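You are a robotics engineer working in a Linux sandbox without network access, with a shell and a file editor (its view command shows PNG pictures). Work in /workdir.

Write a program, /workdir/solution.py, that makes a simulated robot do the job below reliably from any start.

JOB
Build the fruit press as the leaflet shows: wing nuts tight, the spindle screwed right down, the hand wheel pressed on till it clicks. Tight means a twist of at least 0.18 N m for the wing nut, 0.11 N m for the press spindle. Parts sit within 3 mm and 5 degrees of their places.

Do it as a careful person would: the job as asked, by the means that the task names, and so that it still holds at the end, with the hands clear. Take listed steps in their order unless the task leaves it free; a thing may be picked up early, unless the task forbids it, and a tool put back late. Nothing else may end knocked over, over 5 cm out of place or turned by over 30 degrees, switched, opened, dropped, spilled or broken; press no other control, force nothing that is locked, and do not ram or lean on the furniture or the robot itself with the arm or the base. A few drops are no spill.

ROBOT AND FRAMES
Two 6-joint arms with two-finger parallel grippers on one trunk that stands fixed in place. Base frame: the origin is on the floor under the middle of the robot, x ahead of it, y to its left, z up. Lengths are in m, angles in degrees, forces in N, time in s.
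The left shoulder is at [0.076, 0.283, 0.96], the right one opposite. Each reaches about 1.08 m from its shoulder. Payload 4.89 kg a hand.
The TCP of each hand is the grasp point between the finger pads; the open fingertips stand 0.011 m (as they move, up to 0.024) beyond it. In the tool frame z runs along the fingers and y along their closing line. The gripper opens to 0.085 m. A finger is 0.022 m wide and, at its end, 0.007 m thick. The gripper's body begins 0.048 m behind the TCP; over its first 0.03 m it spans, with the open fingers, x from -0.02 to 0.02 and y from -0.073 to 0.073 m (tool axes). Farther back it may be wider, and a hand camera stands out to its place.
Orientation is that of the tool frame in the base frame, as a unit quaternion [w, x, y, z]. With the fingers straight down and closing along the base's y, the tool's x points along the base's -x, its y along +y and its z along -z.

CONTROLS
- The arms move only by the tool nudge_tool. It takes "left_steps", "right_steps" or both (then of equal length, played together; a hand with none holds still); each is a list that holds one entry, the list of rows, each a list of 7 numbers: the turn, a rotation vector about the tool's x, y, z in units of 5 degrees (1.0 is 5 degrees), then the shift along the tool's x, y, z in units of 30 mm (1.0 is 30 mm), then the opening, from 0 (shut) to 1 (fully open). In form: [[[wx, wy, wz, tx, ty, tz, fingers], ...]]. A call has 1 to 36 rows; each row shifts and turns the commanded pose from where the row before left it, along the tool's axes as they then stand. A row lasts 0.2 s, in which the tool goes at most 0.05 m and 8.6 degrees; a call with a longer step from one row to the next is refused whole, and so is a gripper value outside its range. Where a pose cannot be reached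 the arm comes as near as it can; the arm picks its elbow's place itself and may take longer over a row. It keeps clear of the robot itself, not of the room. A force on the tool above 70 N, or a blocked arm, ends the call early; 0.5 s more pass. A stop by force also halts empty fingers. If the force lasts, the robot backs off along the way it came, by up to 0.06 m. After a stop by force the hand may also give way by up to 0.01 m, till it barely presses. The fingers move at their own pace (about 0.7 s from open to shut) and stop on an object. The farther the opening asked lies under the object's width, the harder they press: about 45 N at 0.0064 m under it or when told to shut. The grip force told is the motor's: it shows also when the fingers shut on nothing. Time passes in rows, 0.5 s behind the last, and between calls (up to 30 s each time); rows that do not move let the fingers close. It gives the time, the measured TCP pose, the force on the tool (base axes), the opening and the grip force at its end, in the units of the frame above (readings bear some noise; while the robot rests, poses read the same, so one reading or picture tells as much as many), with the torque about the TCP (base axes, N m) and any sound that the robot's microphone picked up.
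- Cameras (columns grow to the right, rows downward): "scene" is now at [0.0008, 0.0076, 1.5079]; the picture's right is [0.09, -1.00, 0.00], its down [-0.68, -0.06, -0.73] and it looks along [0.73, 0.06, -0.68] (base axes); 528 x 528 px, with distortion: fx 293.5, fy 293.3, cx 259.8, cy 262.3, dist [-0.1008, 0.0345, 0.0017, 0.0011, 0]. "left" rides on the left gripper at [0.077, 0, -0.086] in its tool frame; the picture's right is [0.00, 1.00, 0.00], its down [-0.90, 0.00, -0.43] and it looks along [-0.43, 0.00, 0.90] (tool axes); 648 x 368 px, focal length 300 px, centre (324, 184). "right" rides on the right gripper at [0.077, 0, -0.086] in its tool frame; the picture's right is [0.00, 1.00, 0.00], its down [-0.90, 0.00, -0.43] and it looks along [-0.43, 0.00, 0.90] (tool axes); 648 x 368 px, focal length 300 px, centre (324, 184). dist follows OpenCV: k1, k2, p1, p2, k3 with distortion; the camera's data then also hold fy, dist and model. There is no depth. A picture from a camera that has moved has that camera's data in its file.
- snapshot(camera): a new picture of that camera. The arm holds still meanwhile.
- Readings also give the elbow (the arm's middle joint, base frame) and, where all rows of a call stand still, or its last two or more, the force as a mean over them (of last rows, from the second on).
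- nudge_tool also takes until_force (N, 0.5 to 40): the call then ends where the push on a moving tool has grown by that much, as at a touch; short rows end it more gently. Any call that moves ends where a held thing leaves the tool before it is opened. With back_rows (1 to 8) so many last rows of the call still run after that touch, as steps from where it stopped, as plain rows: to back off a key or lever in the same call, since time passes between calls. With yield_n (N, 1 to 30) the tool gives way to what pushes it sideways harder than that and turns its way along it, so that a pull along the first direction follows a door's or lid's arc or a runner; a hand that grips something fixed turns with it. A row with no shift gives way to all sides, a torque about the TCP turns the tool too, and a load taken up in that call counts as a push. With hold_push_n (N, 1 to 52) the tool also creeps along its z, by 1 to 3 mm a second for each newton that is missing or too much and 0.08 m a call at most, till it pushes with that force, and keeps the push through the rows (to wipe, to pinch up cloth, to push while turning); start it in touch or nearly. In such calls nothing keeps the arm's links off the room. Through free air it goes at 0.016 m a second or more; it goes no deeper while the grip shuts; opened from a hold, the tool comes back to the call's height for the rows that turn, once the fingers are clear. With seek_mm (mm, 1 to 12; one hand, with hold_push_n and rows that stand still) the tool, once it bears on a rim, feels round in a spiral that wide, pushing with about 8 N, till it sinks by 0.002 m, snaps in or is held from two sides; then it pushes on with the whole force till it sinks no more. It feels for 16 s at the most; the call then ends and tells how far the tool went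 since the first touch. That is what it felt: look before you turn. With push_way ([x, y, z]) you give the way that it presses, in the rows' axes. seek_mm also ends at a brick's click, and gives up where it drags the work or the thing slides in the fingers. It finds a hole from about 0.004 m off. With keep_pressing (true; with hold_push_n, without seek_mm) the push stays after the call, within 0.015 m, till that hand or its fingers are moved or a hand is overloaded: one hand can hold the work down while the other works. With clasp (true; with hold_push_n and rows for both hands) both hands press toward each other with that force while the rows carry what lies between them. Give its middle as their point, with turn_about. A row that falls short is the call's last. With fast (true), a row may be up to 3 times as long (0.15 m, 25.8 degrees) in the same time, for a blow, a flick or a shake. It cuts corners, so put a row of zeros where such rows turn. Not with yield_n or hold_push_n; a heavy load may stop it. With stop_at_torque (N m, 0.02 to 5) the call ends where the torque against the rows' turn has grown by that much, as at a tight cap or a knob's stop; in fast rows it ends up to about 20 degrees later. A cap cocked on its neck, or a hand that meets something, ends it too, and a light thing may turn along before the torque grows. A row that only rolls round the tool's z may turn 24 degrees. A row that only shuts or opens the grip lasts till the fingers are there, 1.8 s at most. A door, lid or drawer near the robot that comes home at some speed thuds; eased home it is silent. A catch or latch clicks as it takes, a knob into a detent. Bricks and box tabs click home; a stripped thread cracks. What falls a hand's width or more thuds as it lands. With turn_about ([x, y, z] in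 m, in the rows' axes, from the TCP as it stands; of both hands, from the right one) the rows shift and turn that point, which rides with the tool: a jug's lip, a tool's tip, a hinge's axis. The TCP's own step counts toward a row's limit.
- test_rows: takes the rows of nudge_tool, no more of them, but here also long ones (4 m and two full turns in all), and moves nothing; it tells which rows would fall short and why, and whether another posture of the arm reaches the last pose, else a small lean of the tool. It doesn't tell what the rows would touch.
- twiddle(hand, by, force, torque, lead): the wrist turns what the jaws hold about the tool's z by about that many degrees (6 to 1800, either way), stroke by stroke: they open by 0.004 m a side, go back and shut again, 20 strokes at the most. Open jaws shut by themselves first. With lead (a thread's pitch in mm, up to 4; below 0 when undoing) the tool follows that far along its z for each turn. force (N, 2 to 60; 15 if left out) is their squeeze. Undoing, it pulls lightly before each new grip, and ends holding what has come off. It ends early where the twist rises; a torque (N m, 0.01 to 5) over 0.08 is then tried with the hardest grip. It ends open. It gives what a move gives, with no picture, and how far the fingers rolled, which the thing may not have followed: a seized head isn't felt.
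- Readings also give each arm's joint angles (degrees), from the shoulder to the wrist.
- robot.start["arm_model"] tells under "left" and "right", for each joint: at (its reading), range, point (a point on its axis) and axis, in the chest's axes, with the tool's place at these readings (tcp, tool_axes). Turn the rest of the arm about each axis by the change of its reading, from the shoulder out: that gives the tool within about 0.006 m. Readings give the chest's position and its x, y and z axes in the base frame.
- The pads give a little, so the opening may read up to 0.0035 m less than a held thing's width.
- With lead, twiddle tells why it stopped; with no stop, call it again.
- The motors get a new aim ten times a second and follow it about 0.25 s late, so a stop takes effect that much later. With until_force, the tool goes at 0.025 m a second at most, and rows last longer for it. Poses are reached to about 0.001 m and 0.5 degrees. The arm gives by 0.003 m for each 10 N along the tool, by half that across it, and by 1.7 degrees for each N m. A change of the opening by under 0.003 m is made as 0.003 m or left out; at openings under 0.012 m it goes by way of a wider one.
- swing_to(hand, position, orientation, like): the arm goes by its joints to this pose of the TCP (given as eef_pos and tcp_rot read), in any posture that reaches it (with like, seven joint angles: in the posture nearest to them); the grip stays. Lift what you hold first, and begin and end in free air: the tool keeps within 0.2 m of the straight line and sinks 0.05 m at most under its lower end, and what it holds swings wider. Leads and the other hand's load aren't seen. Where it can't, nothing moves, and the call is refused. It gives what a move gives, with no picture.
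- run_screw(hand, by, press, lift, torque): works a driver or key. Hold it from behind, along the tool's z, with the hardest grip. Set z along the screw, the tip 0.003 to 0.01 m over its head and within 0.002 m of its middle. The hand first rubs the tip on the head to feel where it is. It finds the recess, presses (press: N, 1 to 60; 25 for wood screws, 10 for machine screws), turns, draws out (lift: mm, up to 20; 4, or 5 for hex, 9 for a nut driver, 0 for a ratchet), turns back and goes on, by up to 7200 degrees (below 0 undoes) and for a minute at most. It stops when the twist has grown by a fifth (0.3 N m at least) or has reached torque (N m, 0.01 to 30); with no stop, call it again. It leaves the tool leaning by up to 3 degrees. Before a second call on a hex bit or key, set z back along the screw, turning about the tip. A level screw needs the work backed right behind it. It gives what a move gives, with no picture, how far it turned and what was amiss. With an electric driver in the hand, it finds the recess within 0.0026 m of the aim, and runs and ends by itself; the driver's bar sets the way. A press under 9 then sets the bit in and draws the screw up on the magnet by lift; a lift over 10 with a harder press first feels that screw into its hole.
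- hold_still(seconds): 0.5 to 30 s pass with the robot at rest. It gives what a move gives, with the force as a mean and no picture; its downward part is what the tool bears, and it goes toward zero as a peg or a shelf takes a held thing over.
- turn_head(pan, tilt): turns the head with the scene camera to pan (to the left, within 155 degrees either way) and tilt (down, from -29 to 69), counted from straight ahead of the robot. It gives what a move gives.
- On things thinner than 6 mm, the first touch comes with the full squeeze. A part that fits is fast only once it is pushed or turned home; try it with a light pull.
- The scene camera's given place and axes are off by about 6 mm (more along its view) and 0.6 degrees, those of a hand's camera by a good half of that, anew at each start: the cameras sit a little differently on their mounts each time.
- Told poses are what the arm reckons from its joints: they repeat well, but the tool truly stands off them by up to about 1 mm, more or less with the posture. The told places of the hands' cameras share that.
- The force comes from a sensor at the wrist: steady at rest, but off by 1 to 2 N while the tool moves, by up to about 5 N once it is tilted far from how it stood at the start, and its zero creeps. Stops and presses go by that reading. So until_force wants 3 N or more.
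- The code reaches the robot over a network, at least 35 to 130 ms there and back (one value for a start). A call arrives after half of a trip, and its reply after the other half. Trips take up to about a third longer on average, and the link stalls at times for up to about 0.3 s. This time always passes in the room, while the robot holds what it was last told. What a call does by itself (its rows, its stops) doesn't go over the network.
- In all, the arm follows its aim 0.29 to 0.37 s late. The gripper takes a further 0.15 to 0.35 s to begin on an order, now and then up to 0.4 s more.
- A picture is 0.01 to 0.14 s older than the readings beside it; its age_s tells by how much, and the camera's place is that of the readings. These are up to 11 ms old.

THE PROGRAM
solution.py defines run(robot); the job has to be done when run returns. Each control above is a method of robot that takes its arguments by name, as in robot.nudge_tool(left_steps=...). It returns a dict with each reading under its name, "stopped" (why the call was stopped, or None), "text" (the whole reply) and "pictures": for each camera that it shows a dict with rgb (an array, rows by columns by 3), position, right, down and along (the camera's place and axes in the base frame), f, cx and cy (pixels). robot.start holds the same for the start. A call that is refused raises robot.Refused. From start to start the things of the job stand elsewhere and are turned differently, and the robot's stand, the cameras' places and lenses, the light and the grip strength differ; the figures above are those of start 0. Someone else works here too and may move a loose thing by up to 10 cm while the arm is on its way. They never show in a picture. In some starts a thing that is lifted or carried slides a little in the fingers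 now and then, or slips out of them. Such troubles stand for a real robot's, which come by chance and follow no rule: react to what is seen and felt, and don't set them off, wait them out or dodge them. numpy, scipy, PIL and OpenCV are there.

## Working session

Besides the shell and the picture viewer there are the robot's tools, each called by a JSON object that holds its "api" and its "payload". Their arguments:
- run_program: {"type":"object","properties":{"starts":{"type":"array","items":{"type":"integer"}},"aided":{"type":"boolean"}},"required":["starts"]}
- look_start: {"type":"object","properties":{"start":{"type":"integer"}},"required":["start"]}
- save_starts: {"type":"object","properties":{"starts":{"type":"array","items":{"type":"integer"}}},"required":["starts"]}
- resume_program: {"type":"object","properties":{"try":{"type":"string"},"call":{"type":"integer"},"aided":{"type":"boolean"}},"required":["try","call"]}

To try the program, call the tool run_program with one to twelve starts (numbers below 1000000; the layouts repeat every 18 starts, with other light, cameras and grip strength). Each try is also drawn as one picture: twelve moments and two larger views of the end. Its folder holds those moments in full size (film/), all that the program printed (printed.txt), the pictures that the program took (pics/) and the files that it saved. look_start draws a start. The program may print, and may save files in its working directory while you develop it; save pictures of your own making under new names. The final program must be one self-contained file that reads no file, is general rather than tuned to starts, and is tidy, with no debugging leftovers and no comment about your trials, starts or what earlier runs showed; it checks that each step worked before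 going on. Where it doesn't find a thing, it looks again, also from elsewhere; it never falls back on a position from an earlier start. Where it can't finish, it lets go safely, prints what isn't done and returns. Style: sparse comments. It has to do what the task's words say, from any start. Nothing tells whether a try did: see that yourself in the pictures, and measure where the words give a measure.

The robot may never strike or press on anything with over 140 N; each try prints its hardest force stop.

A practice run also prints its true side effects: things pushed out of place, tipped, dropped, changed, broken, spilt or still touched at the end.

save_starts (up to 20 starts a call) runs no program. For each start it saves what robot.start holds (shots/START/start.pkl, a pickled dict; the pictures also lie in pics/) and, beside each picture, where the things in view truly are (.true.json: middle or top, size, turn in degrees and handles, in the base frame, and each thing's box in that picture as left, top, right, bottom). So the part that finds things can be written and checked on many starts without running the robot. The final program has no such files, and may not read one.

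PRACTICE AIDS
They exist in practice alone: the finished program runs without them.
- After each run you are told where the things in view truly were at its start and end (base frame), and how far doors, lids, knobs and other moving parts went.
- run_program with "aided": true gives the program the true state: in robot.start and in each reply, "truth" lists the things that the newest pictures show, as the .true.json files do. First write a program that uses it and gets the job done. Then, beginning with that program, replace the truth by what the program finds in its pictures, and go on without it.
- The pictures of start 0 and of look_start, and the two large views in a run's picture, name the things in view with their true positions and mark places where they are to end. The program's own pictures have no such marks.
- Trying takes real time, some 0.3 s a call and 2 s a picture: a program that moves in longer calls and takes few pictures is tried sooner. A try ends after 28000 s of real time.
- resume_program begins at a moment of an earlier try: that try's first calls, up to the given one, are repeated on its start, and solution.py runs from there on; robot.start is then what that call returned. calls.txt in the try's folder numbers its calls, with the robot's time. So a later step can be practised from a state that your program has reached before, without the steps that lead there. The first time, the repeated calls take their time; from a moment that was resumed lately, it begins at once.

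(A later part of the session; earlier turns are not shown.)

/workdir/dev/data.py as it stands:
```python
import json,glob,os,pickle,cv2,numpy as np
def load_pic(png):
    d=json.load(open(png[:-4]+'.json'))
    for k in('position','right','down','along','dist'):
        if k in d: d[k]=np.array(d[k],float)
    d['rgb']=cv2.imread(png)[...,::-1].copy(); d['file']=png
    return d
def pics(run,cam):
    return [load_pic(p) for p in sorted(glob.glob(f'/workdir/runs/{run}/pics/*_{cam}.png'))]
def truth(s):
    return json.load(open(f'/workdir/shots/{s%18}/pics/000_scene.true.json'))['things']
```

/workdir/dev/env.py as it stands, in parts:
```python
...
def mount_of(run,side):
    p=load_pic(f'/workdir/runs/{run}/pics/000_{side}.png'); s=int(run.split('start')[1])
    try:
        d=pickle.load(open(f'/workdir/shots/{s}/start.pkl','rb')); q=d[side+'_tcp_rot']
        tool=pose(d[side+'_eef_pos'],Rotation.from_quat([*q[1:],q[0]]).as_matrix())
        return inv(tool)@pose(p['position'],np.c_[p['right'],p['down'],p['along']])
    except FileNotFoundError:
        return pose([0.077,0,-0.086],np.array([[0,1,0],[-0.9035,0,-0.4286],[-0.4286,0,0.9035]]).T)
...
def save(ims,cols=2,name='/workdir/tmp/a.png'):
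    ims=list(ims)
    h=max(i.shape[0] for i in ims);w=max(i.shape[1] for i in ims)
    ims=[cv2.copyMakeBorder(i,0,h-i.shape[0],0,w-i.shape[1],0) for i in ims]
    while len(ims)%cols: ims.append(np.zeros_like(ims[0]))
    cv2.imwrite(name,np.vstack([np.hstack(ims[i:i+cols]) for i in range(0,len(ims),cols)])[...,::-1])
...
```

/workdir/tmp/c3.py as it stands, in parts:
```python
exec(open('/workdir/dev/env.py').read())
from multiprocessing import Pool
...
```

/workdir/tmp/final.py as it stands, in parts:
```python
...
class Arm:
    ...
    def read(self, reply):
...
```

{"api": "run_program", "payload": {"starts": [107,110,111,112,113,114,115,116,117,118,119]}}

```text
start 107: the program ran to its end; ended at 1955 s after 799 calls; force stops 0; side effects: none; picture: runs/034_start107/film.png
truly, at the start (base frame, m): press base middle [0.759, 0.063, 0.834], turned -93.0 degrees; oak stave middle [0.695, 0.481, 0.797], turned -90.0 degrees; oak stave middle [0.695, 0.428, 0.797], turned -90.0 degrees; oak stave middle [0.676, 0.548, 0.787], turned -103.0 degrees; oak stave middle [0.869, 0.174, 0.745], turned 21.0 degrees; oak stave middle [0.957, 0.229, 0.787], turned -19.0 degrees; oak stave middle [0.615, 0.381, 0.787], turned -104.0 degrees; oak stave middle [0.626, 0.526, 0.787], turned -89.0 degrees; oak stave middle [0.76, 0.375, 0.797], turned -90.0 degrees; oak stave middle [0.76, 0.248, 0.797], turned 91.0 degrees; oak stave middle [0.946, 0.126, 0.787], turned 94.0 degrees; pulp strainer middle [0.648, -0.162, 0.785], turned -166.0 degrees; top hoop middle [0.858, 0.42, 0.76], turned -90.0 degrees; pressing plate middle [0.646, -0.294, 0.787], turned -174.0 degrees; crossbar middle [0.878, -0.245, 0.776], turned -95.0 degrees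; spacer tube middle [0.825, 0.285, 0.802], turned -90.0 degrees
truly, at the end (base frame, m): press base middle [0.759, 0.063, 0.834], turned -93.0 degrees; oak stave middle [0.794, 0.12, 0.825], turned 159.0 degrees; oak stave middle [0.787, 0.002, 0.825], turned -165.0 degrees; oak stave middle [0.755, 0.122, 0.825], turned -165.0 degrees; oak stave middle [0.71, 0.065, 0.825], turned -93.0 degrees; oak stave middle [0.72, 0.028, 0.825], turned -57.0 degrees; oak stave middle [0.824, 0.096, 0.825], turned 123.0 degrees; oak stave middle [0.749, 0.004, 0.825], turned 159.0 degrees; oak stave middle [0.82, 0.023, 0.825], turned -129.0 degrees; oak stave middle [0.834, 0.059, 0.825], turned 87.0 degrees; oak stave middle [0.724, 0.101, 0.825], turned 51.0 degrees; pulp strainer middle [0.772, 0.062, 0.813], turned -155.0 degrees; top hoop middle [0.772, 0.061, 0.869], turned -123.0 degrees; pressing plate middle [0.772, 0.061, 0.851], turned -144.0 degrees; crossbar middle [0.772, 0.061, 0.911], turned -93.0 degrees; spacer tube middle [0.766, -0.045, 0.844], turned -118.0 degrees
The press is built.

start 110: the program ran to its end; ended at 1742 s after 721 calls; force stops 0; side effects: none; picture: runs/034_start110/film.png
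truly, at the start (base frame, m): press base middle [0.825, 0.16, 0.834], turned -88.0 degrees; oak stave middle [0.755, 0.582, 0.797], turned -88.0 degrees; oak stave middle [0.757, 0.529, 0.797], turned -88.0 degrees; oak stave middle [0.792, 0.514, 0.797], turned -93.0 degrees; oak stave middle [0.733, 0.395, 0.797], turned -111.0 degrees; oak stave middle [0.802, 0.355, 0.797], turned 56.0 degrees; oak stave middle [0.827, 0.63, 0.787], turned -19.0 degrees; oak stave middle [0.769, 0.666, 0.787], turned 114.0 degrees; oak stave middle [0.824, 0.479, 0.797], turned -88.0 degrees; oak stave middle [0.984, 0.284, 0.745], turned 17.0 degrees; oak stave middle [0.672, 0.165, 0.787], turned 79.0 degrees; pulp strainer middle [0.759, -0.096, 0.785], turned -95.0 degrees; top hoop middle [0.92, 0.528, 0.76], turned -88.0 degrees; pressing plate middle [0.706, -0.334, 0.782], turned 77.0 degrees; crossbar middle [0.937, -0.183, 0.776], turned -95.0 degrees; spacer tube middle [0.893, 0.392, 0.802], turned -88.0 degrees
truly, at the end (base frame, m): press base middle [0.825, 0.16, 0.834], turned -88.0 degrees; oak stave middle [0.817, 0.219, 0.825], turned -160.0 degrees; oak stave middle [0.82, 0.102, 0.825], turned 163.0 degrees; oak stave middle [0.855, 0.22, 0.825], turned 164.0 degrees; oak stave middle [0.887, 0.198, 0.825], turned 128.0 degrees; oak stave middle [0.9, 0.162, 0.825], turned -89.0 degrees; oak stave middle [0.789, 0.123, 0.825], turned -53.0 degrees; oak stave middle [0.787, 0.196, 0.825], turned 56.0 degrees; oak stave middle [0.858, 0.102, 0.825], turned -161.0 degrees; oak stave middle [0.735, 0.169, 0.745], turned 1.0 degrees; oak stave middle [0.889, 0.126, 0.825], turned -124.0 degrees; pulp strainer middle [0.837, 0.161, 0.813], turned -95.0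 degrees; top hoop middle [0.92, 0.528, 0.76], turned -88.0 degrees; pressing plate middle [0.706, -0.334, 0.782], turned 77.0 degrees; crossbar middle [0.937, -0.183, 0.776], turned -95.0 degrees; spacer tube middle [0.893, 0.392, 0.802], turned -88.0 degrees
Trying again: the stave was not gripped.
Trying again: no way to grip the stave was found.
Trying again: no way to grip the stave was found.
Trying again: no way to grip the stave was found.
Trying again: no way to grip the stave was found.
Trying again: no way to grip the stave was found.
Trying again: no way to grip the stave was found.
Trying again: no way to grip the stave was found.
Trying again: no way to grip the stave was found.
Stopped: no way to grip the stave was found.
Not done: stave, plate, hoop, spacer tube, spacer tube, crossbar, wing nut, wing nut, spindle, hand wheel

start 111: the program ran to its end; ended at 1875 s after 765 calls; force stops 0; side effects: none; picture: runs/034_start111/film.png
truly, at the start (base frame, m): press base middle [0.777, 0.107, 0.834], turned -93.0 degrees; oak stave middle [0.709, 0.531, 0.797], turned -91.0 degrees; oak stave middle [0.708, 0.478, 0.797], turned -91.0 degrees; oak stave middle [0.757, 0.592, 0.787], turned 131.0 degrees; oak stave middle [0.619, 0.14, 0.787], turned 78.0 degrees; oak stave middle [0.617, 0.361, 0.787], turned -99.0 degrees; oak stave middle [0.648, 0.532, 0.787], turned -91.0 degrees; oak stave middle [0.687, 0.604, 0.787], turned -125.0 degrees; oak stave middle [0.772, 0.424, 0.797], turned -91.0 degrees; oak stave middle [0.686, 0.237, 0.745], turned 157.0 degrees; oak stave middle [0.94, 0.293, 0.797], turned 150.0 degrees; pulp strainer middle [0.659, -0.118, 0.785], turned 5.0 degrees; top hoop middle [0.871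, 0.467, 0.76], turned -91.0 degrees; pressing plate middle [0.702, -0.361, 0.783], turned -17.0 degrees; crossbar middle [0.892, -0.185, 0.776], turned -87.0 degrees; spacer tube middle [0.835, 0.333, 0.802], turned -91.0 degrees
truly, at the end (base frame, m): press base middle [0.777, 0.107, 0.834], turned -93.0 degrees; oak stave middle [0.767, 0.048, 0.825], turned 159.0 degrees; oak stave middle [0.737, 0.073, 0.825], turned 123.0 degrees; oak stave middle [0.774, 0.166, 0.825], turned -165.0 degrees; oak stave middle [0.741, 0.146, 0.825], turned -129.0 degrees; oak stave middle [0.841, 0.139, 0.825], turned 123.0 degrees; oak stave middle [0.728, 0.11, 0.825], turned -93.0 degrees; oak stave middle [0.851, 0.103, 0.825], turned 87.0 degrees; pulp strainer middle [0.789, 0.106, 0.813], turned 18.0 degrees; top hoop middle [0.789, 0.105, 0.869], turned -124.0 degrees; pressing plate middle [0.789, 0.106, 0.851], turned -127.0 degrees; crossbar middle [0.789, 0.105, 0.911], turned -93.0 degrees; spacer tube middle [0.783, -0.002, 0.844], turned -109.0 degrees; spacer tube middle [0.795, 0.213, 0.844], turned -95.0 degrees; wing nut middle [0.795, 0.214, 0.925], turned 155.0 degrees; wing nut middle [0.783, -0.002, 0.925], turned 5.0 degrees
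The press is built.

start 112: the program ran to its end; ended at 1921 s after 803 calls; force stops 0; side effects: none; picture: runs/034_start112/film.png
truly, at the start (base frame, m): press base middle [0.75, 0.203, 0.834], turned -93.0 degrees; oak stave middle [0.695, 0.631, 0.797], turned -90.0 degrees; oak stave middle [0.695, 0.578, 0.797], turned -90.0 degrees; oak stave middle [0.848, 0.326, 0.756], turned -4.0 degrees; oak stave middle [0.927, 0.354, 0.787], turned 107.0 degrees; oak stave middle [0.637, 0.499, 0.787], turned -7.0 degrees; oak stave middle [0.76, 0.525, 0.797], turned -90.0 degrees; oak stave middle [0.78, 0.373, 0.787], turned 45.0 degrees; oak stave middle [0.733, 0.424, 0.797], turned 126.0 degrees; pulp strainer middle [0.701, -0.012, 0.785], turned -92.0 degrees; top hoop middle [0.858, 0.57, 0.76], turned -90.0 degrees; pressing plate middle [0.649, -0.164, 0.787], turned -80.0 degrees; crossbar middle [0.884, -0.088, 0.776], turned -92.0 degrees; spacer tube middle [0.825, 0.435, 0.802], turned -90.0 degrees; spacer tube middle [0.895, 0.435, 0.802], turned -90.0 degrees; wing nut middle [0.789, 0.015, 0.76], turned -92.0 degrees
truly, at the end (base frame, m): press base middle [0.75, 0.203, 0.834], turned -94.0 degrees; oak stave middle [0.747, 0.262, 0.825], turned -166.0 degrees; oak stave middle [0.74, 0.144, 0.825], turned 158.0 degrees; oak stave middle [0.715, 0.241, 0.825], turned -129.0 degrees; oak stave middle [0.701, 0.205, 0.825], turned -94.0 degrees; oak stave middle [0.81, 0.162, 0.825], turned -129.0 degrees; oak stave middle [0.785, 0.26, 0.825], turned -22.0 degrees; oak stave middle [0.71, 0.169, 0.825], turned 123.0 degrees; oak stave middle [0.815, 0.235, 0.825], turned 123.0 degrees; pulp strainer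 middle [0.762, 0.201, 0.813], turned -94.0 degrees; top hoop middle [0.763, 0.202, 0.869], turned -108.0 degrees; pressing plate middle [0.762, 0.203, 0.851], turned -54.0 degrees; crossbar middle [0.762, 0.202, 0.911], turned -93.0 degrees; spacer tube middle [0.756, 0.094, 0.844], turned -129.0 degrees; spacer tube middle [0.769, 0.31, 0.844], turned -93.0 degrees; wing nut middle [0.769, 0.31, 0.925], turned 159.0 degrees
Trying again: the stave was not gripped.
The press is built.

start 113: the program ran to its end; ended at 2319 s after 935 calls; force stops 0; side effects: none; picture: runs/034_start113/film.png
truly, at the start (base frame, m): press base middle [0.812, 0.076, 0.834], turned -90.0 degrees; oak stave middle [0.761, 0.493, 0.797], turned -92.0 degrees; oak stave middle [0.759, 0.44, 0.797], turned -92.0 degrees; oak stave middle [0.839, 0.561, 0.787], turned -41.0 degrees; oak stave middle [0.95, 0.22, 0.787], turned -179.0 degrees; oak stave middle [0.975, 0.307, 0.755], turned -130.0 degrees; oak stave middle [0.756, 0.551, 0.787], turned 175.0 degrees; oak stave middle [0.682, 0.359, 0.787], turned -141.0 degrees; oak stave middle [0.822, 0.384, 0.797], turned -92.0 degrees; oak stave middle [0.848, 0.274, 0.797], turned -107.0 degrees; oak stave middle [1.021, 0.088, 0.787], turned 112.0 degrees; pulp strainer middle [0.747, -0.148, 0.785], turned -25.0 degrees; top hoop middle [0.921, 0.425, 0.76], turned -92.0 degrees; pressing plate middle [0.722, -0.386, 0.785], turned 45.0 degrees; crossbar middle [0.94, -0.235, 0.776], turned -90.0 degrees; spacer tube middle [0.883, 0.292, 0.802], turned -92.0 degrees
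truly, at the end (base frame, m): press base middle [0.811, 0.076, 0.834], turned -90.0 degrees; oak stave middle [0.843, 0.135, 0.825], turned 162.0 degrees; oak stave middle [0.843, 0.017, 0.825], turned -162.0 degrees; oak stave middle [0.805, 0.135, 0.825], turned 18.0 degrees; oak stave middle [0.774, 0.039, 0.825], turned 126.0 degrees; oak stave middle [0.762, 0.076, 0.825], turned -90.0 degrees; oak stave middle [0.804, 0.017, 0.825], turned 162.0 degrees; oak stave middle [0.874, 0.112, 0.825], turned 126.0 degrees; oak stave middle [0.874, 0.039, 0.825], turned -126.0 degrees; oak stave middle [0.886, 0.076, 0.825], turned -90.0 degrees; oak stave middle [0.774, 0.112, 0.825], turned -126.0 degrees; pulp strainer middle [0.824, 0.076, 0.813], turned -11.0 degrees; top hoop middle [0.823, 0.076, 0.869], turned -122.0 degrees; pressing plate middle [0.822, 0.075, 0.851], turned 136.0 degrees; crossbar middle [0.824, 0.077, 0.911], turned -90.0 degrees; spacer tube middle [0.823, 0.184, 0.844], turned -108.0 degrees
Trying again: the stave has to be gripped anew.
Trying again: the wing nut was not gripped.
Trying again: the wing nut was not gripped.
The press is built.

start 114: the program ran to its end; ended at 2229 s after 945 calls; force stops 0; side effects: none; picture: runs/034_start114/film.png
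truly, at the start (base frame, m): press base middle [0.828, 0.112, 0.834], turned -89.0 degrees; oak stave middle [0.745, 0.531, 0.797], turned -90.0 degrees; oak stave middle [0.745, 0.478, 0.797], turned -90.0 degrees; oak stave middle [0.671, 0.551, 0.787], turned 141.0 degrees; oak stave middle [1.011, 0.355, 0.787], turned -42.0 degrees; oak stave middle [0.972, 0.243, 0.787], turned -8.0 degrees; oak stave middle [0.834, 0.596, 0.787], turned -145.0 degrees; oak stave middle [0.658, 0.413, 0.787], turned -94.0 degrees; oak stave middle [0.81, 0.425, 0.797], turned -90.0 degrees; oak stave middle [0.675, 0.356, 0.787], turned -40.0 degrees; oak stave middle [1.014, 0.142, 0.787], turned -91.0 degrees; pulp strainer middle [0.759, -0.103, 0.785], turned -90.0 degrees; top hoop middle [0.908, 0.47, 0.76], turned -90.0 degrees; pressing plate middle [0.738, -0.267, 0.787], turned 32.0 degrees; crossbar middle [0.944, -0.173, 0.776], turned -90.0 degrees; spacer tube middle [0.875, 0.335, 0.802], turned -90.0 degrees
truly, at the end (base frame, m): press base middle [0.828, 0.112, 0.834], turned -89.0 degrees; oak stave middle [0.858, 0.172, 0.825], turned 163.0 degrees; oak stave middle [0.822, 0.053, 0.825], turned 163.0 degrees; oak stave middle [0.789, 0.148, 0.825], turned -125.0 degrees; oak stave middle [0.791, 0.074, 0.825], turned -53.0 degrees; oak stave middle [0.82, 0.171, 0.825], turned -161.0 degrees; oak stave middle [0.889, 0.15, 0.825], turned 127.0 degrees; oak stave middle [0.902, 0.114, 0.825], turned -89.0 degrees; oak stave middle [0.778, 0.111, 0.825], turned 91.0 degrees; pulp strainer middle [0.839, 0.112, 0.813], turned -90.0 degrees; top hoop middle [0.84, 0.112, 0.869], turned -112.0 degrees; pressing plate middle [0.84, 0.111, 0.851],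 turned -13.0 degrees; crossbar middle [0.84, 0.112, 0.911], turned -89.0 degrees; spacer tube middle [0.842, 0.005, 0.844], turned 52.0 degrees; spacer tube middle [0.838, 0.221, 0.844], turned -64.0 degrees; wing nut middle [0.842, 0.004, 0.925], turned 11.0 degrees
Trying again: the stave is not where it was.
Trying again: no way to grip the spacer tube was found.
The press is built.

start 115: the program ran to its end; ended at 2008 s after 795 calls; force stops 0; side effects: none; picture: runs/034_start115/film.png
truly, at the start (base frame, m): press base middle [0.803, 0.122, 0.834], turned -90.0 degrees; oak stave middle [0.757, 0.53, 0.797], turned -91.0 degrees; oak stave middle [0.755, 0.477, 0.797], turned -91.0 degrees; oak stave middle [0.886, 0.586, 0.787], turned -105.0 degrees; oak stave middle [0.684, 0.369, 0.787], turned 82.0 degrees; oak stave middle [1.019, 0.233, 0.787], turned 24.0 degrees; oak stave middle [0.671, 0.529, 0.787], turned -111.0 degrees; oak stave middle [0.67, 0.425, 0.787], turned -67.0 degrees; oak stave middle [0.819, 0.423, 0.797], turned -91.0 degrees; oak stave middle [0.922, 0.23, 0.756], turned 0.0 degrees; oak stave middle [0.683, 0.279, 0.787], turned -43.0 degrees; pulp strainer middle [0.735, -0.126, 0.785], turned 179.0 degrees; top hoop middle [0.918, 0.465, 0.76], turned -91.0 degrees; pressing plate middle [0.729, -0.289, 0.787], turned -124.0 degrees; crossbar middle [0.936, -0.219, 0.776], turned -87.0 degrees; spacer tube middle [0.882, 0.331, 0.802], turned -91.0 degrees
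truly, at the end (base frame, m): press base middle [0.803, 0.122, 0.834], turned -90.0 degrees; oak stave middle [0.797, 0.063, 0.825], turned 162.0 degrees; oak stave middle [0.834, 0.181, 0.825], turned 163.0 degrees; oak stave middle [0.766, 0.085, 0.825], turned 126.0 degrees; oak stave middle [0.866, 0.086, 0.825], turned 55.0 degrees; oak stave middle [0.766, 0.158, 0.825], turned -126.0 degrees; oak stave middle [0.797, 0.181, 0.825], turned -162.0 degrees; oak stave middle [0.835, 0.063, 0.825], turned 18.0 degrees; oak stave middle [0.866, 0.159, 0.825], turned 126.0 degrees; oak stave middle [0.754, 0.122, 0.825], turned 90.0 degrees; oak stave middle [0.878, 0.123, 0.825], turned -89.0 degrees; pulp strainer middle [0.815, 0.122, 0.813], turned -180.0 degrees; top hoop middle [0.817, 0.121, 0.869], turned -120.0 degrees; pressing plate middle [0.815, 0.122, 0.851], turned 162.0 degrees; crossbar middle [0.817, 0.122, 0.911], turned -90.0 degrees; spacer tube middle [0.817, 0.013, 0.844], turned 12.0 degrees
The press is built.

start 116: the program ran to its end; ended at 1824 s after 746 calls; force stops 0; side effects: none; picture: runs/034_start116/film.png
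truly, at the start (base frame, m): press base middle [0.81, 0.17, 0.834], turned -90.0 degrees; oak stave middle [0.745, 0.581, 0.797], turned -90.0 degrees; oak stave middle [0.745, 0.528, 0.797], turned -90.0 degrees; oak stave middle [0.71, 0.626, 0.787], turned -123.0 degrees; oak stave middle [0.805, 0.33, 0.787], turned -170.0 degrees; oak stave middle [0.859, 0.33, 0.787], turned 174.0 degrees; oak stave middle [0.851, 0.628, 0.787], turned 139.0 degrees; oak stave middle [0.9, 0.628, 0.787], turned -154.0 degrees; oak stave middle [0.81, 0.475, 0.797], turned -90.0 degrees; oak stave middle [0.712, 0.352, 0.797], turned -151.0 degrees; oak stave middle [0.974, 0.3, 0.787], turned -44.0 degrees; pulp strainer middle [0.725, -0.043, 0.785], turned 64.0 degrees; top hoop middle [0.908, 0.52, 0.76], turned -90.0 degrees; pressing plate middle [0.707, -0.213, 0.787], turned -91.0 degrees; crossbar middle [0.934, -0.139, 0.776], turned -90.0 degrees; spacer tube middle [0.875, 0.385, 0.802], turned -90.0 degrees
truly, at the end (base frame, m): press base middle [0.81, 0.17, 0.834], turned -90.0 degrees; oak stave middle [0.873, 0.206, 0.825], turned 126.0 degrees; oak stave middle [0.804, 0.111, 0.825], turned 162.0 degrees; oak stave middle [0.761, 0.17, 0.825], turned 90.0 degrees; oak stave middle [0.773, 0.134, 0.825], turned 126.0 degrees; oak stave middle [0.842, 0.229, 0.825], turned 162.0 degrees; oak stave middle [0.804, 0.229, 0.825], turned -162.0 degrees; oak stave middle [0.873, 0.134, 0.825], turned -126.0 degrees; oak stave middle [0.773, 0.206, 0.825], turned -126.0 degrees; pulp strainer middle [0.823, 0.17, 0.813], turned 63.0 degrees; top hoop middle [0.823, 0.169, 0.869], turned -105.0 degrees; pressing plate middle [0.823, 0.17, 0.851], turned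 -76.0 degrees; crossbar middle [0.823, 0.17, 0.911], turned -90.0 degrees; spacer tube middle [0.823, 0.063, 0.844], turned -105.0 degrees; spacer tube middle [0.823, 0.279, 0.844], turned -90.0 degrees; wing nut middle [0.823, 0.062, 0.925], turned 134.0 degrees
The press is built.

start 117: the program ran to its end; ended at 1890 s after 777 calls; force stops 0; side effects: none; picture: runs/034_start117/film.png
truly, at the start (base frame, m): press base middle [0.829, 0.114, 0.834], turned -92.0 degrees; oak stave middle [0.745, 0.531, 0.797], turned -90.0 degrees; oak stave middle [0.745, 0.478, 0.797], turned -90.0 degrees; oak stave middle [0.675, 0.552, 0.787], turned 41.0 degrees; oak stave middle [0.674, 0.073, 0.787], turned -28.0 degrees; oak stave middle [0.682, 0.342, 0.787], turned -85.0 degrees; oak stave middle [0.764, 0.576, 0.787], turned 167.0 degrees; oak stave middle [0.71, 0.597, 0.787], turned 164.0 degrees; oak stave middle [0.81, 0.425, 0.797], turned -90.0 degrees; oak stave middle [0.863, 0.276, 0.787], turned 149.0 degrees; oak stave middle [0.712, 0.347, 0.797], turned 85.0 degrees; pulp strainer middle [0.681, -0.135, 0.785], turned -175.0 degrees; top hoop middle [0.908, 0.47, 0.76], turned -90.0 degrees; pressing plate middle [0.731, -0.274, 0.787], turned -90.0 degrees; crossbar middle [0.917, -0.2, 0.776], turned -90.0 degrees; spacer tube middle [0.875, 0.335, 0.802], turned -90.0 degrees
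truly, at the end (base frame, m): press base middle [0.829, 0.114, 0.834], turned -92.0 degrees; oak stave middle [0.892, 0.149, 0.825], turned 124.0 degrees; oak stave middle [0.82, 0.056, 0.825], turned -21.0 degrees; oak stave middle [0.903, 0.112, 0.825], turned -93.0 degrees; oak stave middle [0.792, 0.152, 0.825], turned 52.0 degrees; oak stave middle [0.862, 0.172, 0.825], turned 161.0 degrees; oak stave middle [0.824, 0.173, 0.825], turned -164.0 degrees; oak stave middle [0.89, 0.075, 0.825], turned -128.0 degrees; oak stave middle [0.779, 0.116, 0.825], turned -92.0 degrees; oak stave middle [0.79, 0.079, 0.825], turned -56.0 degrees; pulp strainer middle [0.841, 0.113, 0.813], turned -178.0 degrees; top hoop middle [0.842, 0.113, 0.869], turned -122.0 degrees; pressing plate middle [0.841, 0.113, 0.851], turned -137.0 degrees; crossbar middle [0.841, 0.113, 0.911], turned -92.0 degrees; spacer tube middle [0.837, 0.005, 0.844], turned 51.0 degrees; spacer tube middle [0.845, 0.221, 0.844], turned -93.0 degrees
The press is built.

start 118: the program ran to its end; ended at 1968 s after 798 calls; force stops 0; side effects: none; picture: runs/034_start118/film.png
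truly, at the start (base frame, m): press base middle [0.824, 0.181, 0.834], turned -92.0 degrees; oak stave middle [0.767, 0.576, 0.797], turned -87.0 degrees; oak stave middle [0.769, 0.523, 0.797], turned -87.0 degrees; oak stave middle [0.675, 0.579, 0.787], turned 59.0 degrees; oak stave middle [0.948, 0.335, 0.754], turned -23.0 degrees; oak stave middle [1.003, 0.274, 0.787], turned -69.0 degrees; oak stave middle [0.787, 0.668, 0.787], turned 47.0 degrees; oak stave middle [0.69, 0.493, 0.787], turned 27.0 degrees; oak stave middle [0.836, 0.473, 0.797], turned -87.0 degrees; oak stave middle [0.672, 0.259, 0.787], turned 162.0 degrees; oak stave middle [1.007, 0.351, 0.797], turned -52.0 degrees; pulp strainer middle [0.723, -0.041, 0.785], turned -98.0 degrees; top hoop middle [0.932, 0.522, 0.76], turned -87.0 degrees; pressing plate middle [0.703, -0.176, 0.787], turned 13.0 degrees; crossbar middle [0.941, -0.124, 0.776], turned -91.0 degrees; spacer tube middle [0.905, 0.386, 0.802], turned -87.0 degrees
truly, at the end (base frame, m): press base middle [0.824, 0.181, 0.834], turned -92.0 degrees; oak stave middle [0.857, 0.24, 0.825], turned 160.0 degrees; oak stave middle [0.888, 0.216, 0.825], turned 124.0 degrees; oak stave middle [0.815, 0.123, 0.825], turned -20.0 degrees; oak stave middle [0.775, 0.183, 0.825], turned -92.0 degrees; oak stave middle [0.788, 0.219, 0.825], turned -128.0 degrees; oak stave middle [0.819, 0.241, 0.825], turned 16.0 degrees; oak stave middle [0.885, 0.143, 0.825], turned -128.0 degrees; oak stave middle [0.785, 0.146, 0.825], turned 124.0 degrees; pulp strainer middle [0.836, 0.181, 0.813], turned -101.0 degrees; top hoop middle [0.836, 0.181, 0.869], turned -120.0 degrees; pressing plate middle [0.836, 0.18, 0.851],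 turned 40.0 degrees; crossbar middle [0.836, 0.181, 0.911], turned -92.0 degrees; spacer tube middle [0.833, 0.074, 0.844], turned -105.0 degrees; spacer tube middle [0.84, 0.289, 0.844], turned -161.0 degrees; wing nut middle [0.833, 0.073, 0.925], turned 21.0 degrees
The press is built.

start 119: the program ran to its end; ended at 1893 s after 780 calls; force stops 0; side effects: none; picture: runs/034_start119/film.png
truly, at the start (base frame, m): press base middle [0.76, 0.12, 0.834], turned -90.0 degrees; oak stave middle [0.718, 0.522, 0.797], turned -91.0 degrees; oak stave middle [0.718, 0.469, 0.797], turned -91.0 degrees; oak stave middle [0.717, 0.416, 0.797], turned -91.0 degrees; oak stave middle [0.621, 0.136, 0.787], turned 34.0 degrees; oak stave middle [0.624, 0.214, 0.787], turned 13.0 degrees; oak stave middle [0.684, 0.605, 0.787], turned 62.0 degrees; oak stave middle [0.628, 0.395, 0.787], turned -21.0 degrees; oak stave middle [0.782, 0.415, 0.797], turned -91.0 degrees; oak stave middle [0.686, 0.329, 0.797], turned 107.0 degrees; oak stave middle [0.868, 0.285, 0.797], turned 41.0 degrees; pulp strainer middle [0.697, -0.136, 0.785], turned -82.0 degrees; top hoop middle [0.881, 0.459, 0.76], turned -91.0 degrees; pressing plate middle [0.673, -0.277, 0.787], turned -7.0 degrees; crossbar middle [0.89, -0.178, 0.776], turned -82.0 degrees; spacer tube middle [0.846, 0.325, 0.802], turned -91.0 degrees
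truly, at the end (base frame, m): press base middle [0.76, 0.12, 0.834], turned -90.0 degrees; oak stave middle [0.722, 0.156, 0.825], turned -126.0 degrees; oak stave middle [0.723, 0.083, 0.825], turned 126.0 degrees; oak stave middle [0.754, 0.061, 0.825], turned 162.0 degrees; oak stave middle [0.823, 0.084, 0.825], turned 54.0 degrees; oak stave middle [0.823, 0.157, 0.825], turned -54.0 degrees; oak stave middle [0.711, 0.12, 0.825], turned -90.0 degrees; oak stave middle [0.754, 0.179, 0.825], turned 18.0 degrees; oak stave middle [0.792, 0.179, 0.825], turned 162.0 degrees; oak stave middle [0.835, 0.12, 0.825], turned -90.0 degrees; pulp strainer middle [0.772, 0.12, 0.813], turned -81.0 degrees; top hoop middle [0.772, 0.12, 0.869], turned -121.0 degrees; pressing plate middle [0.774, 0.119, 0.851], turned -115.0 degrees; crossbar middle [0.773, 0.12, 0.911], turned -90.0 degrees; spacer tube middle [0.772, 0.013, 0.844], turned -106.0 degrees; spacer tube middle [0.773, 0.227, 0.844], turned -91.0 degrees
Trying again: the fingers met something on their way to the wing nut.
The press is built.
```

```bash
cd /workdir; cmp solution.py runs/034_start110/solution.py && echo same; python - <<'E'
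import cv2,glob,numpy as np
ims=[]
for s in (107,110,111,112,113,114,115,116,117,118,119):
    fs=glob.glob(f'runs/034_start{s}/pics/*_left.png')+glob.glob(f'runs/034_start{s}/pics/*_right.png')
    f=sorted(fs,key=lambda f:int(f.split('/')[-1].split('_')[0]))[-1]
    im=np.ascontiguousarray(cv2.imread(f)[::-1,::-1]); cv2.putText(im,str(s),(5,25),0,0.8,(0,255,255),2); ims.append(im)
ims.append(np.zeros_like(ims[0]))
cv2.imwrite('tmp/b.png',np.vstack([np.hstack(ims[i:i+3]) for i in (0,3,6,9)]))
E
head -c 1500 runs/034_start110/calls.txt; wc -l runs/034_start110/calls.txt
```

```text
same
1 6.7 s nudge_tool
2 10.2 s nudge_tool
3 15.9 s nudge_tool
4 15.9 s snapshot
5 18.6 s nudge_tool
6 18.7 s snapshot
7 21.6 s nudge_tool
8 21.7 s snapshot
9 26.2 s nudge_tool
10 26.2 s snapshot
11 30.9 s nudge_tool
12 31.0 s snapshot
13 35.3 s nudge_tool
14 35.4 s snapshot
15 43.3 s nudge_tool
16 47.0 s nudge_tool
17 47.0 s snapshot
18 51.4 s nudge_tool
19 51.5 s snapshot
20 58.7 s nudge_tool
21 66.6 s nudge_tool
22 68.5 s nudge_tool
23 68.5 s snapshot
24 72.5 s nudge_tool
25 72.5 s snapshot
26 76.2 s nudge_tool
27 76.3 s snapshot
28 84.2 s nudge_tool
29 87.7 s nudge_tool
30 87.8 s snapshot
31 91.5 s nudge_tool
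32 91.6 s snapshot
33 95.1 s nudge_tool
34 95.2 s snapshot
35 98.5 s nudge_tool
36 98.5 s snapshot
37 101.7 s nudge_tool
38 101.7 s snapshot
39 104.8 s nudge_tool
40 104.9 s snapshot
41 108.2 s nudge_tool
42 108.3 s snapshot
43 111.6 s nudge_tool
44 111.6 s snapshot
45 117.3 s nudge_tool
46 117.4 s snapshot
47 120.7 s nudge_tool
48 120.8 s snapshot
49 123.9 s nudge_tool
50 123.9 s snapshot
51 127.2 s nudge_tool
52 127.3 s snapshot
53 130.4 s nudge_tool
54 130.5 s snapshot
55 133.8 s nudge_tool
56 133.9 s snapshot
57 154.4 s nudge_tool
58 156.2 s nudge_tool
59 163.9 s nudge_tool
60 164.0 s snapshot
61 167.3 s nudge_tool
62 167.4 s snapshot
63 170.7 s nudge_tool
64 170.7 s snapshot
65 173.8 s nudge_tool
66 173.9 s snapshot
67 177.2 s nudge_tool
68 177.2 s snapshot
69 180.6 s nudge_tool
70 180.6 s snapshot
71 186.3 s nudge_tool
72 186.4 s snapshot
73 189.7 s nudge_tool
74 1721 runs/034_start110/calls.txt
```

View /workdir/tmp/b.png

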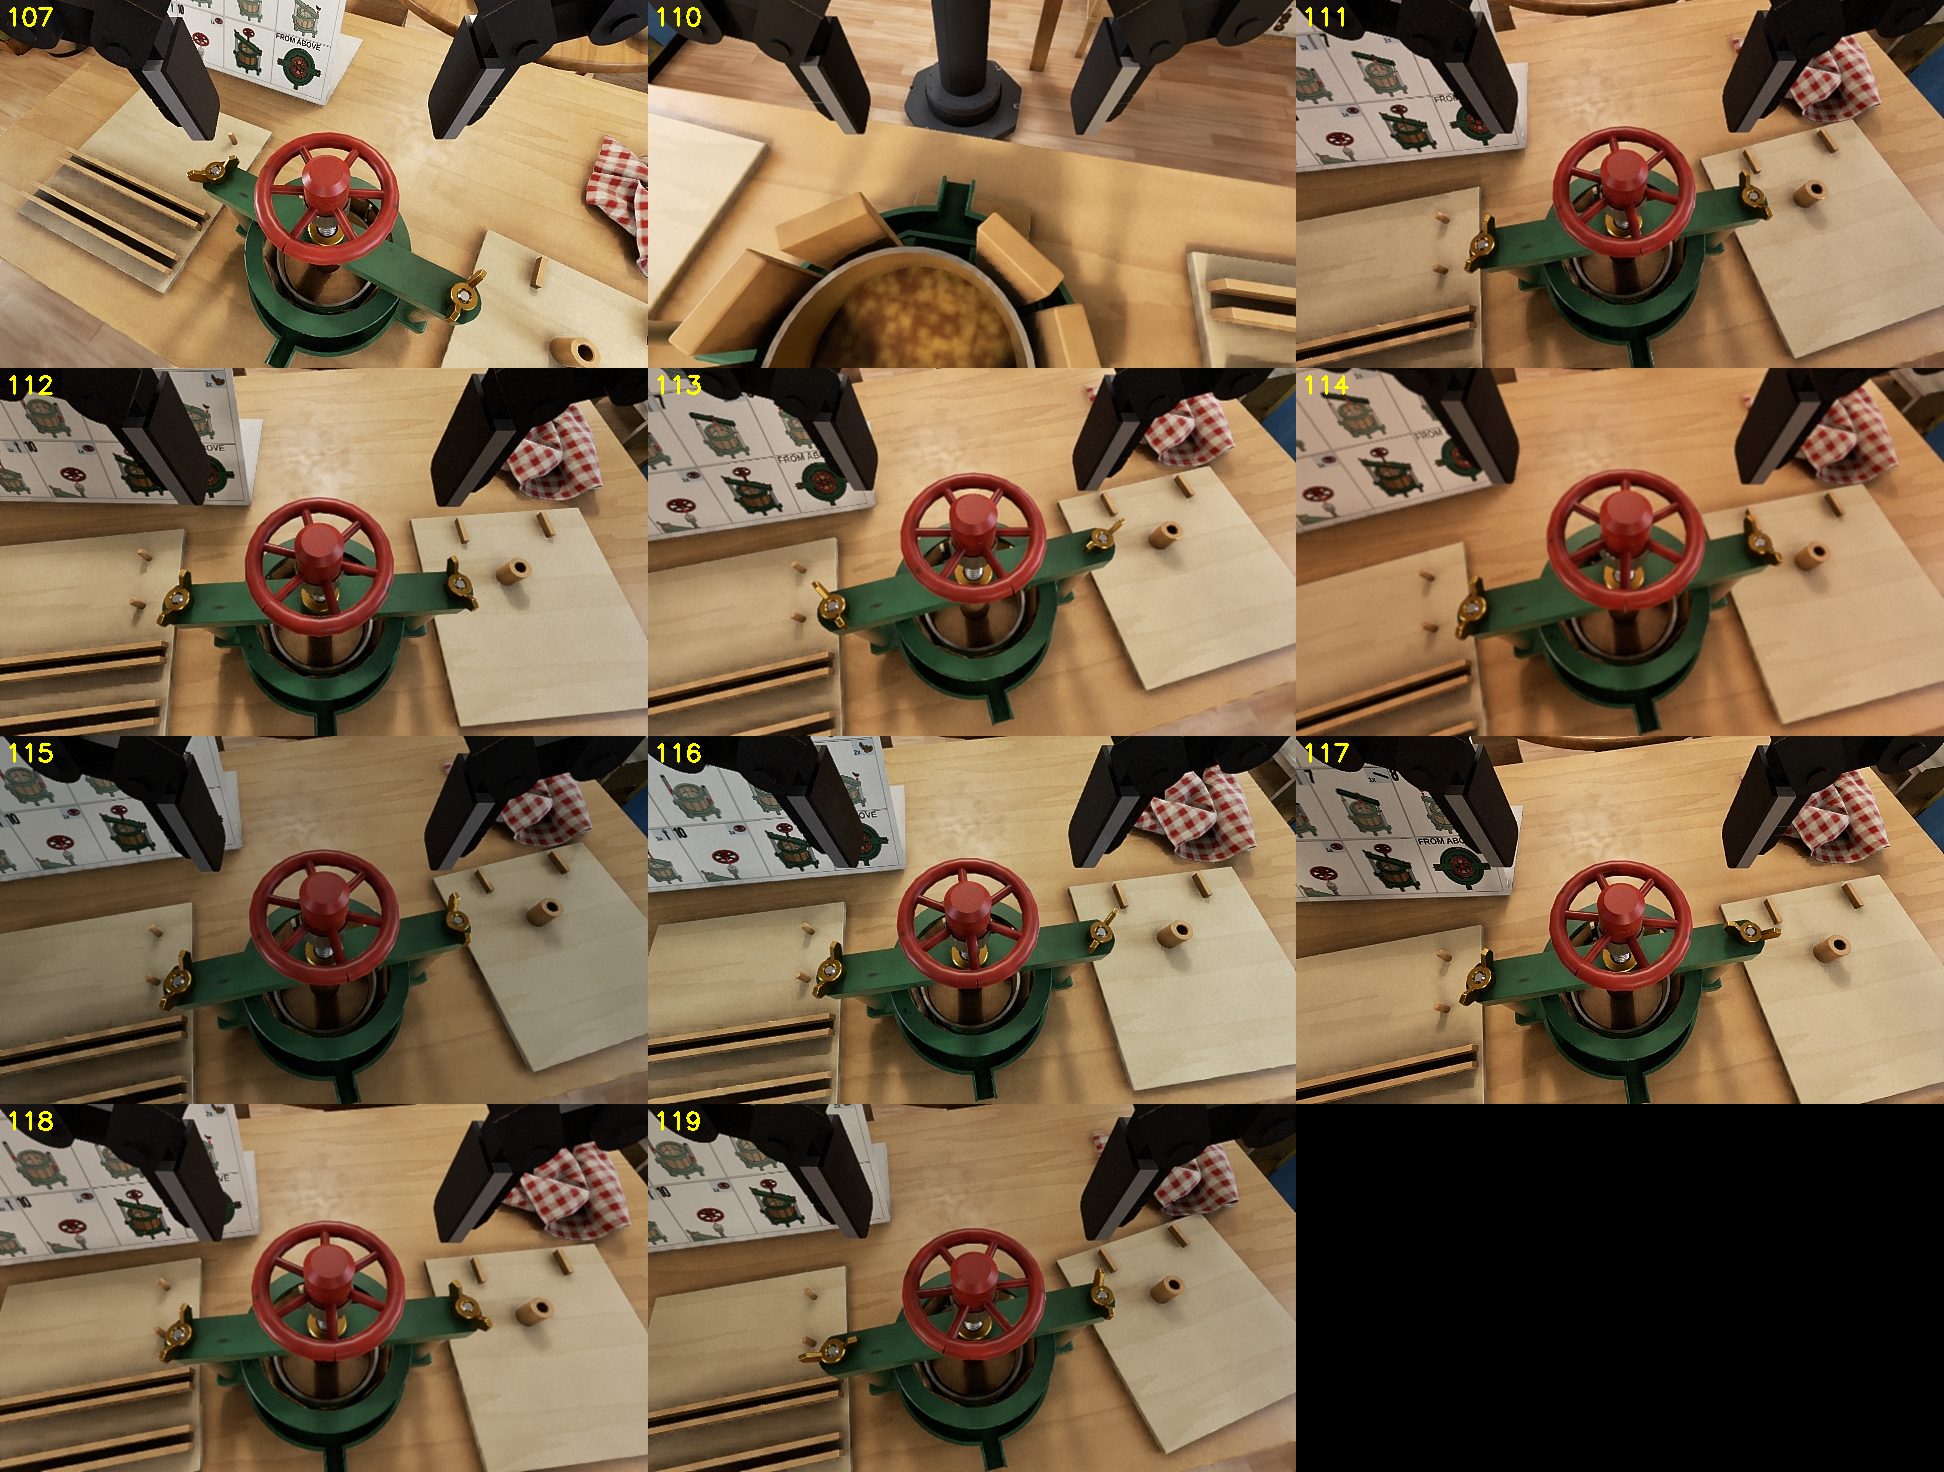

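View /workdir/runs/034_start110/film.png

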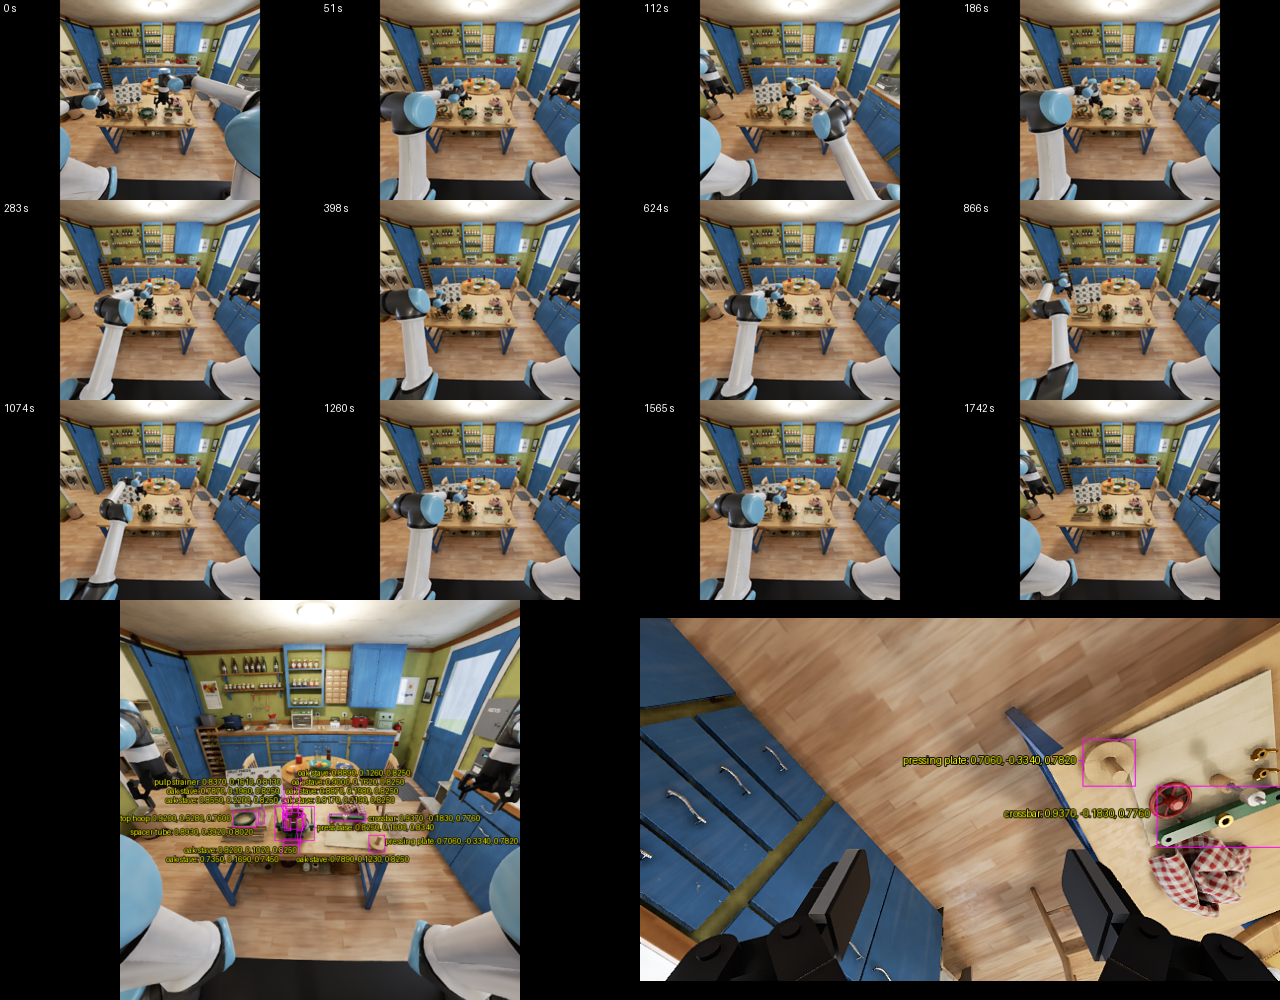

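```bash
cd /workdir; cat > tmp/c4.py <<'E'
exec(open('/workdir/dev/env.py').read())
run='034_start110'
P=pics(run,'left'); tgt=np.array([0.68,0.165,0.78]); sel=[]
for p in P:
    d=tgt-np.array(p['position']); z=d@p['along']
    if 0<z<0.24 and abs(d@p['right']/z)<0.5 and abs(d@p['down']/z)<0.45: sel.append(p)
print([p['file'].split('/')[-1][:4] for p in sel][:40])
ims=[]
for p in sel[:16]:
    im=np.ascontiguousarray(cv2.resize(p['rgb'],None,fx=.75,fy=.75)[::-1,::-1]); cv2.putText(im,p['file'].split('/')[-1][:4],(5,22),0,0.7,(255,255,0),2); ims.append(im)
save(ims,4)
E
timeout 100 python tmp/c4.py
```

```text
['165_', '170_', '370_', '372_', '374_', '376_', '432_', '434_', '436_', '438_', '467_', '469_', '472_', '474_', '503_', '505_', '507_', '509_', '538_', '540_', '542_', '544_', '575_', '577_', '580_', '629_', '631_', '633_', '635_', '673_', '675_', '677_', '679_', '708_', '710_', '712_', '714_', '771_', '773_', '775_']
```

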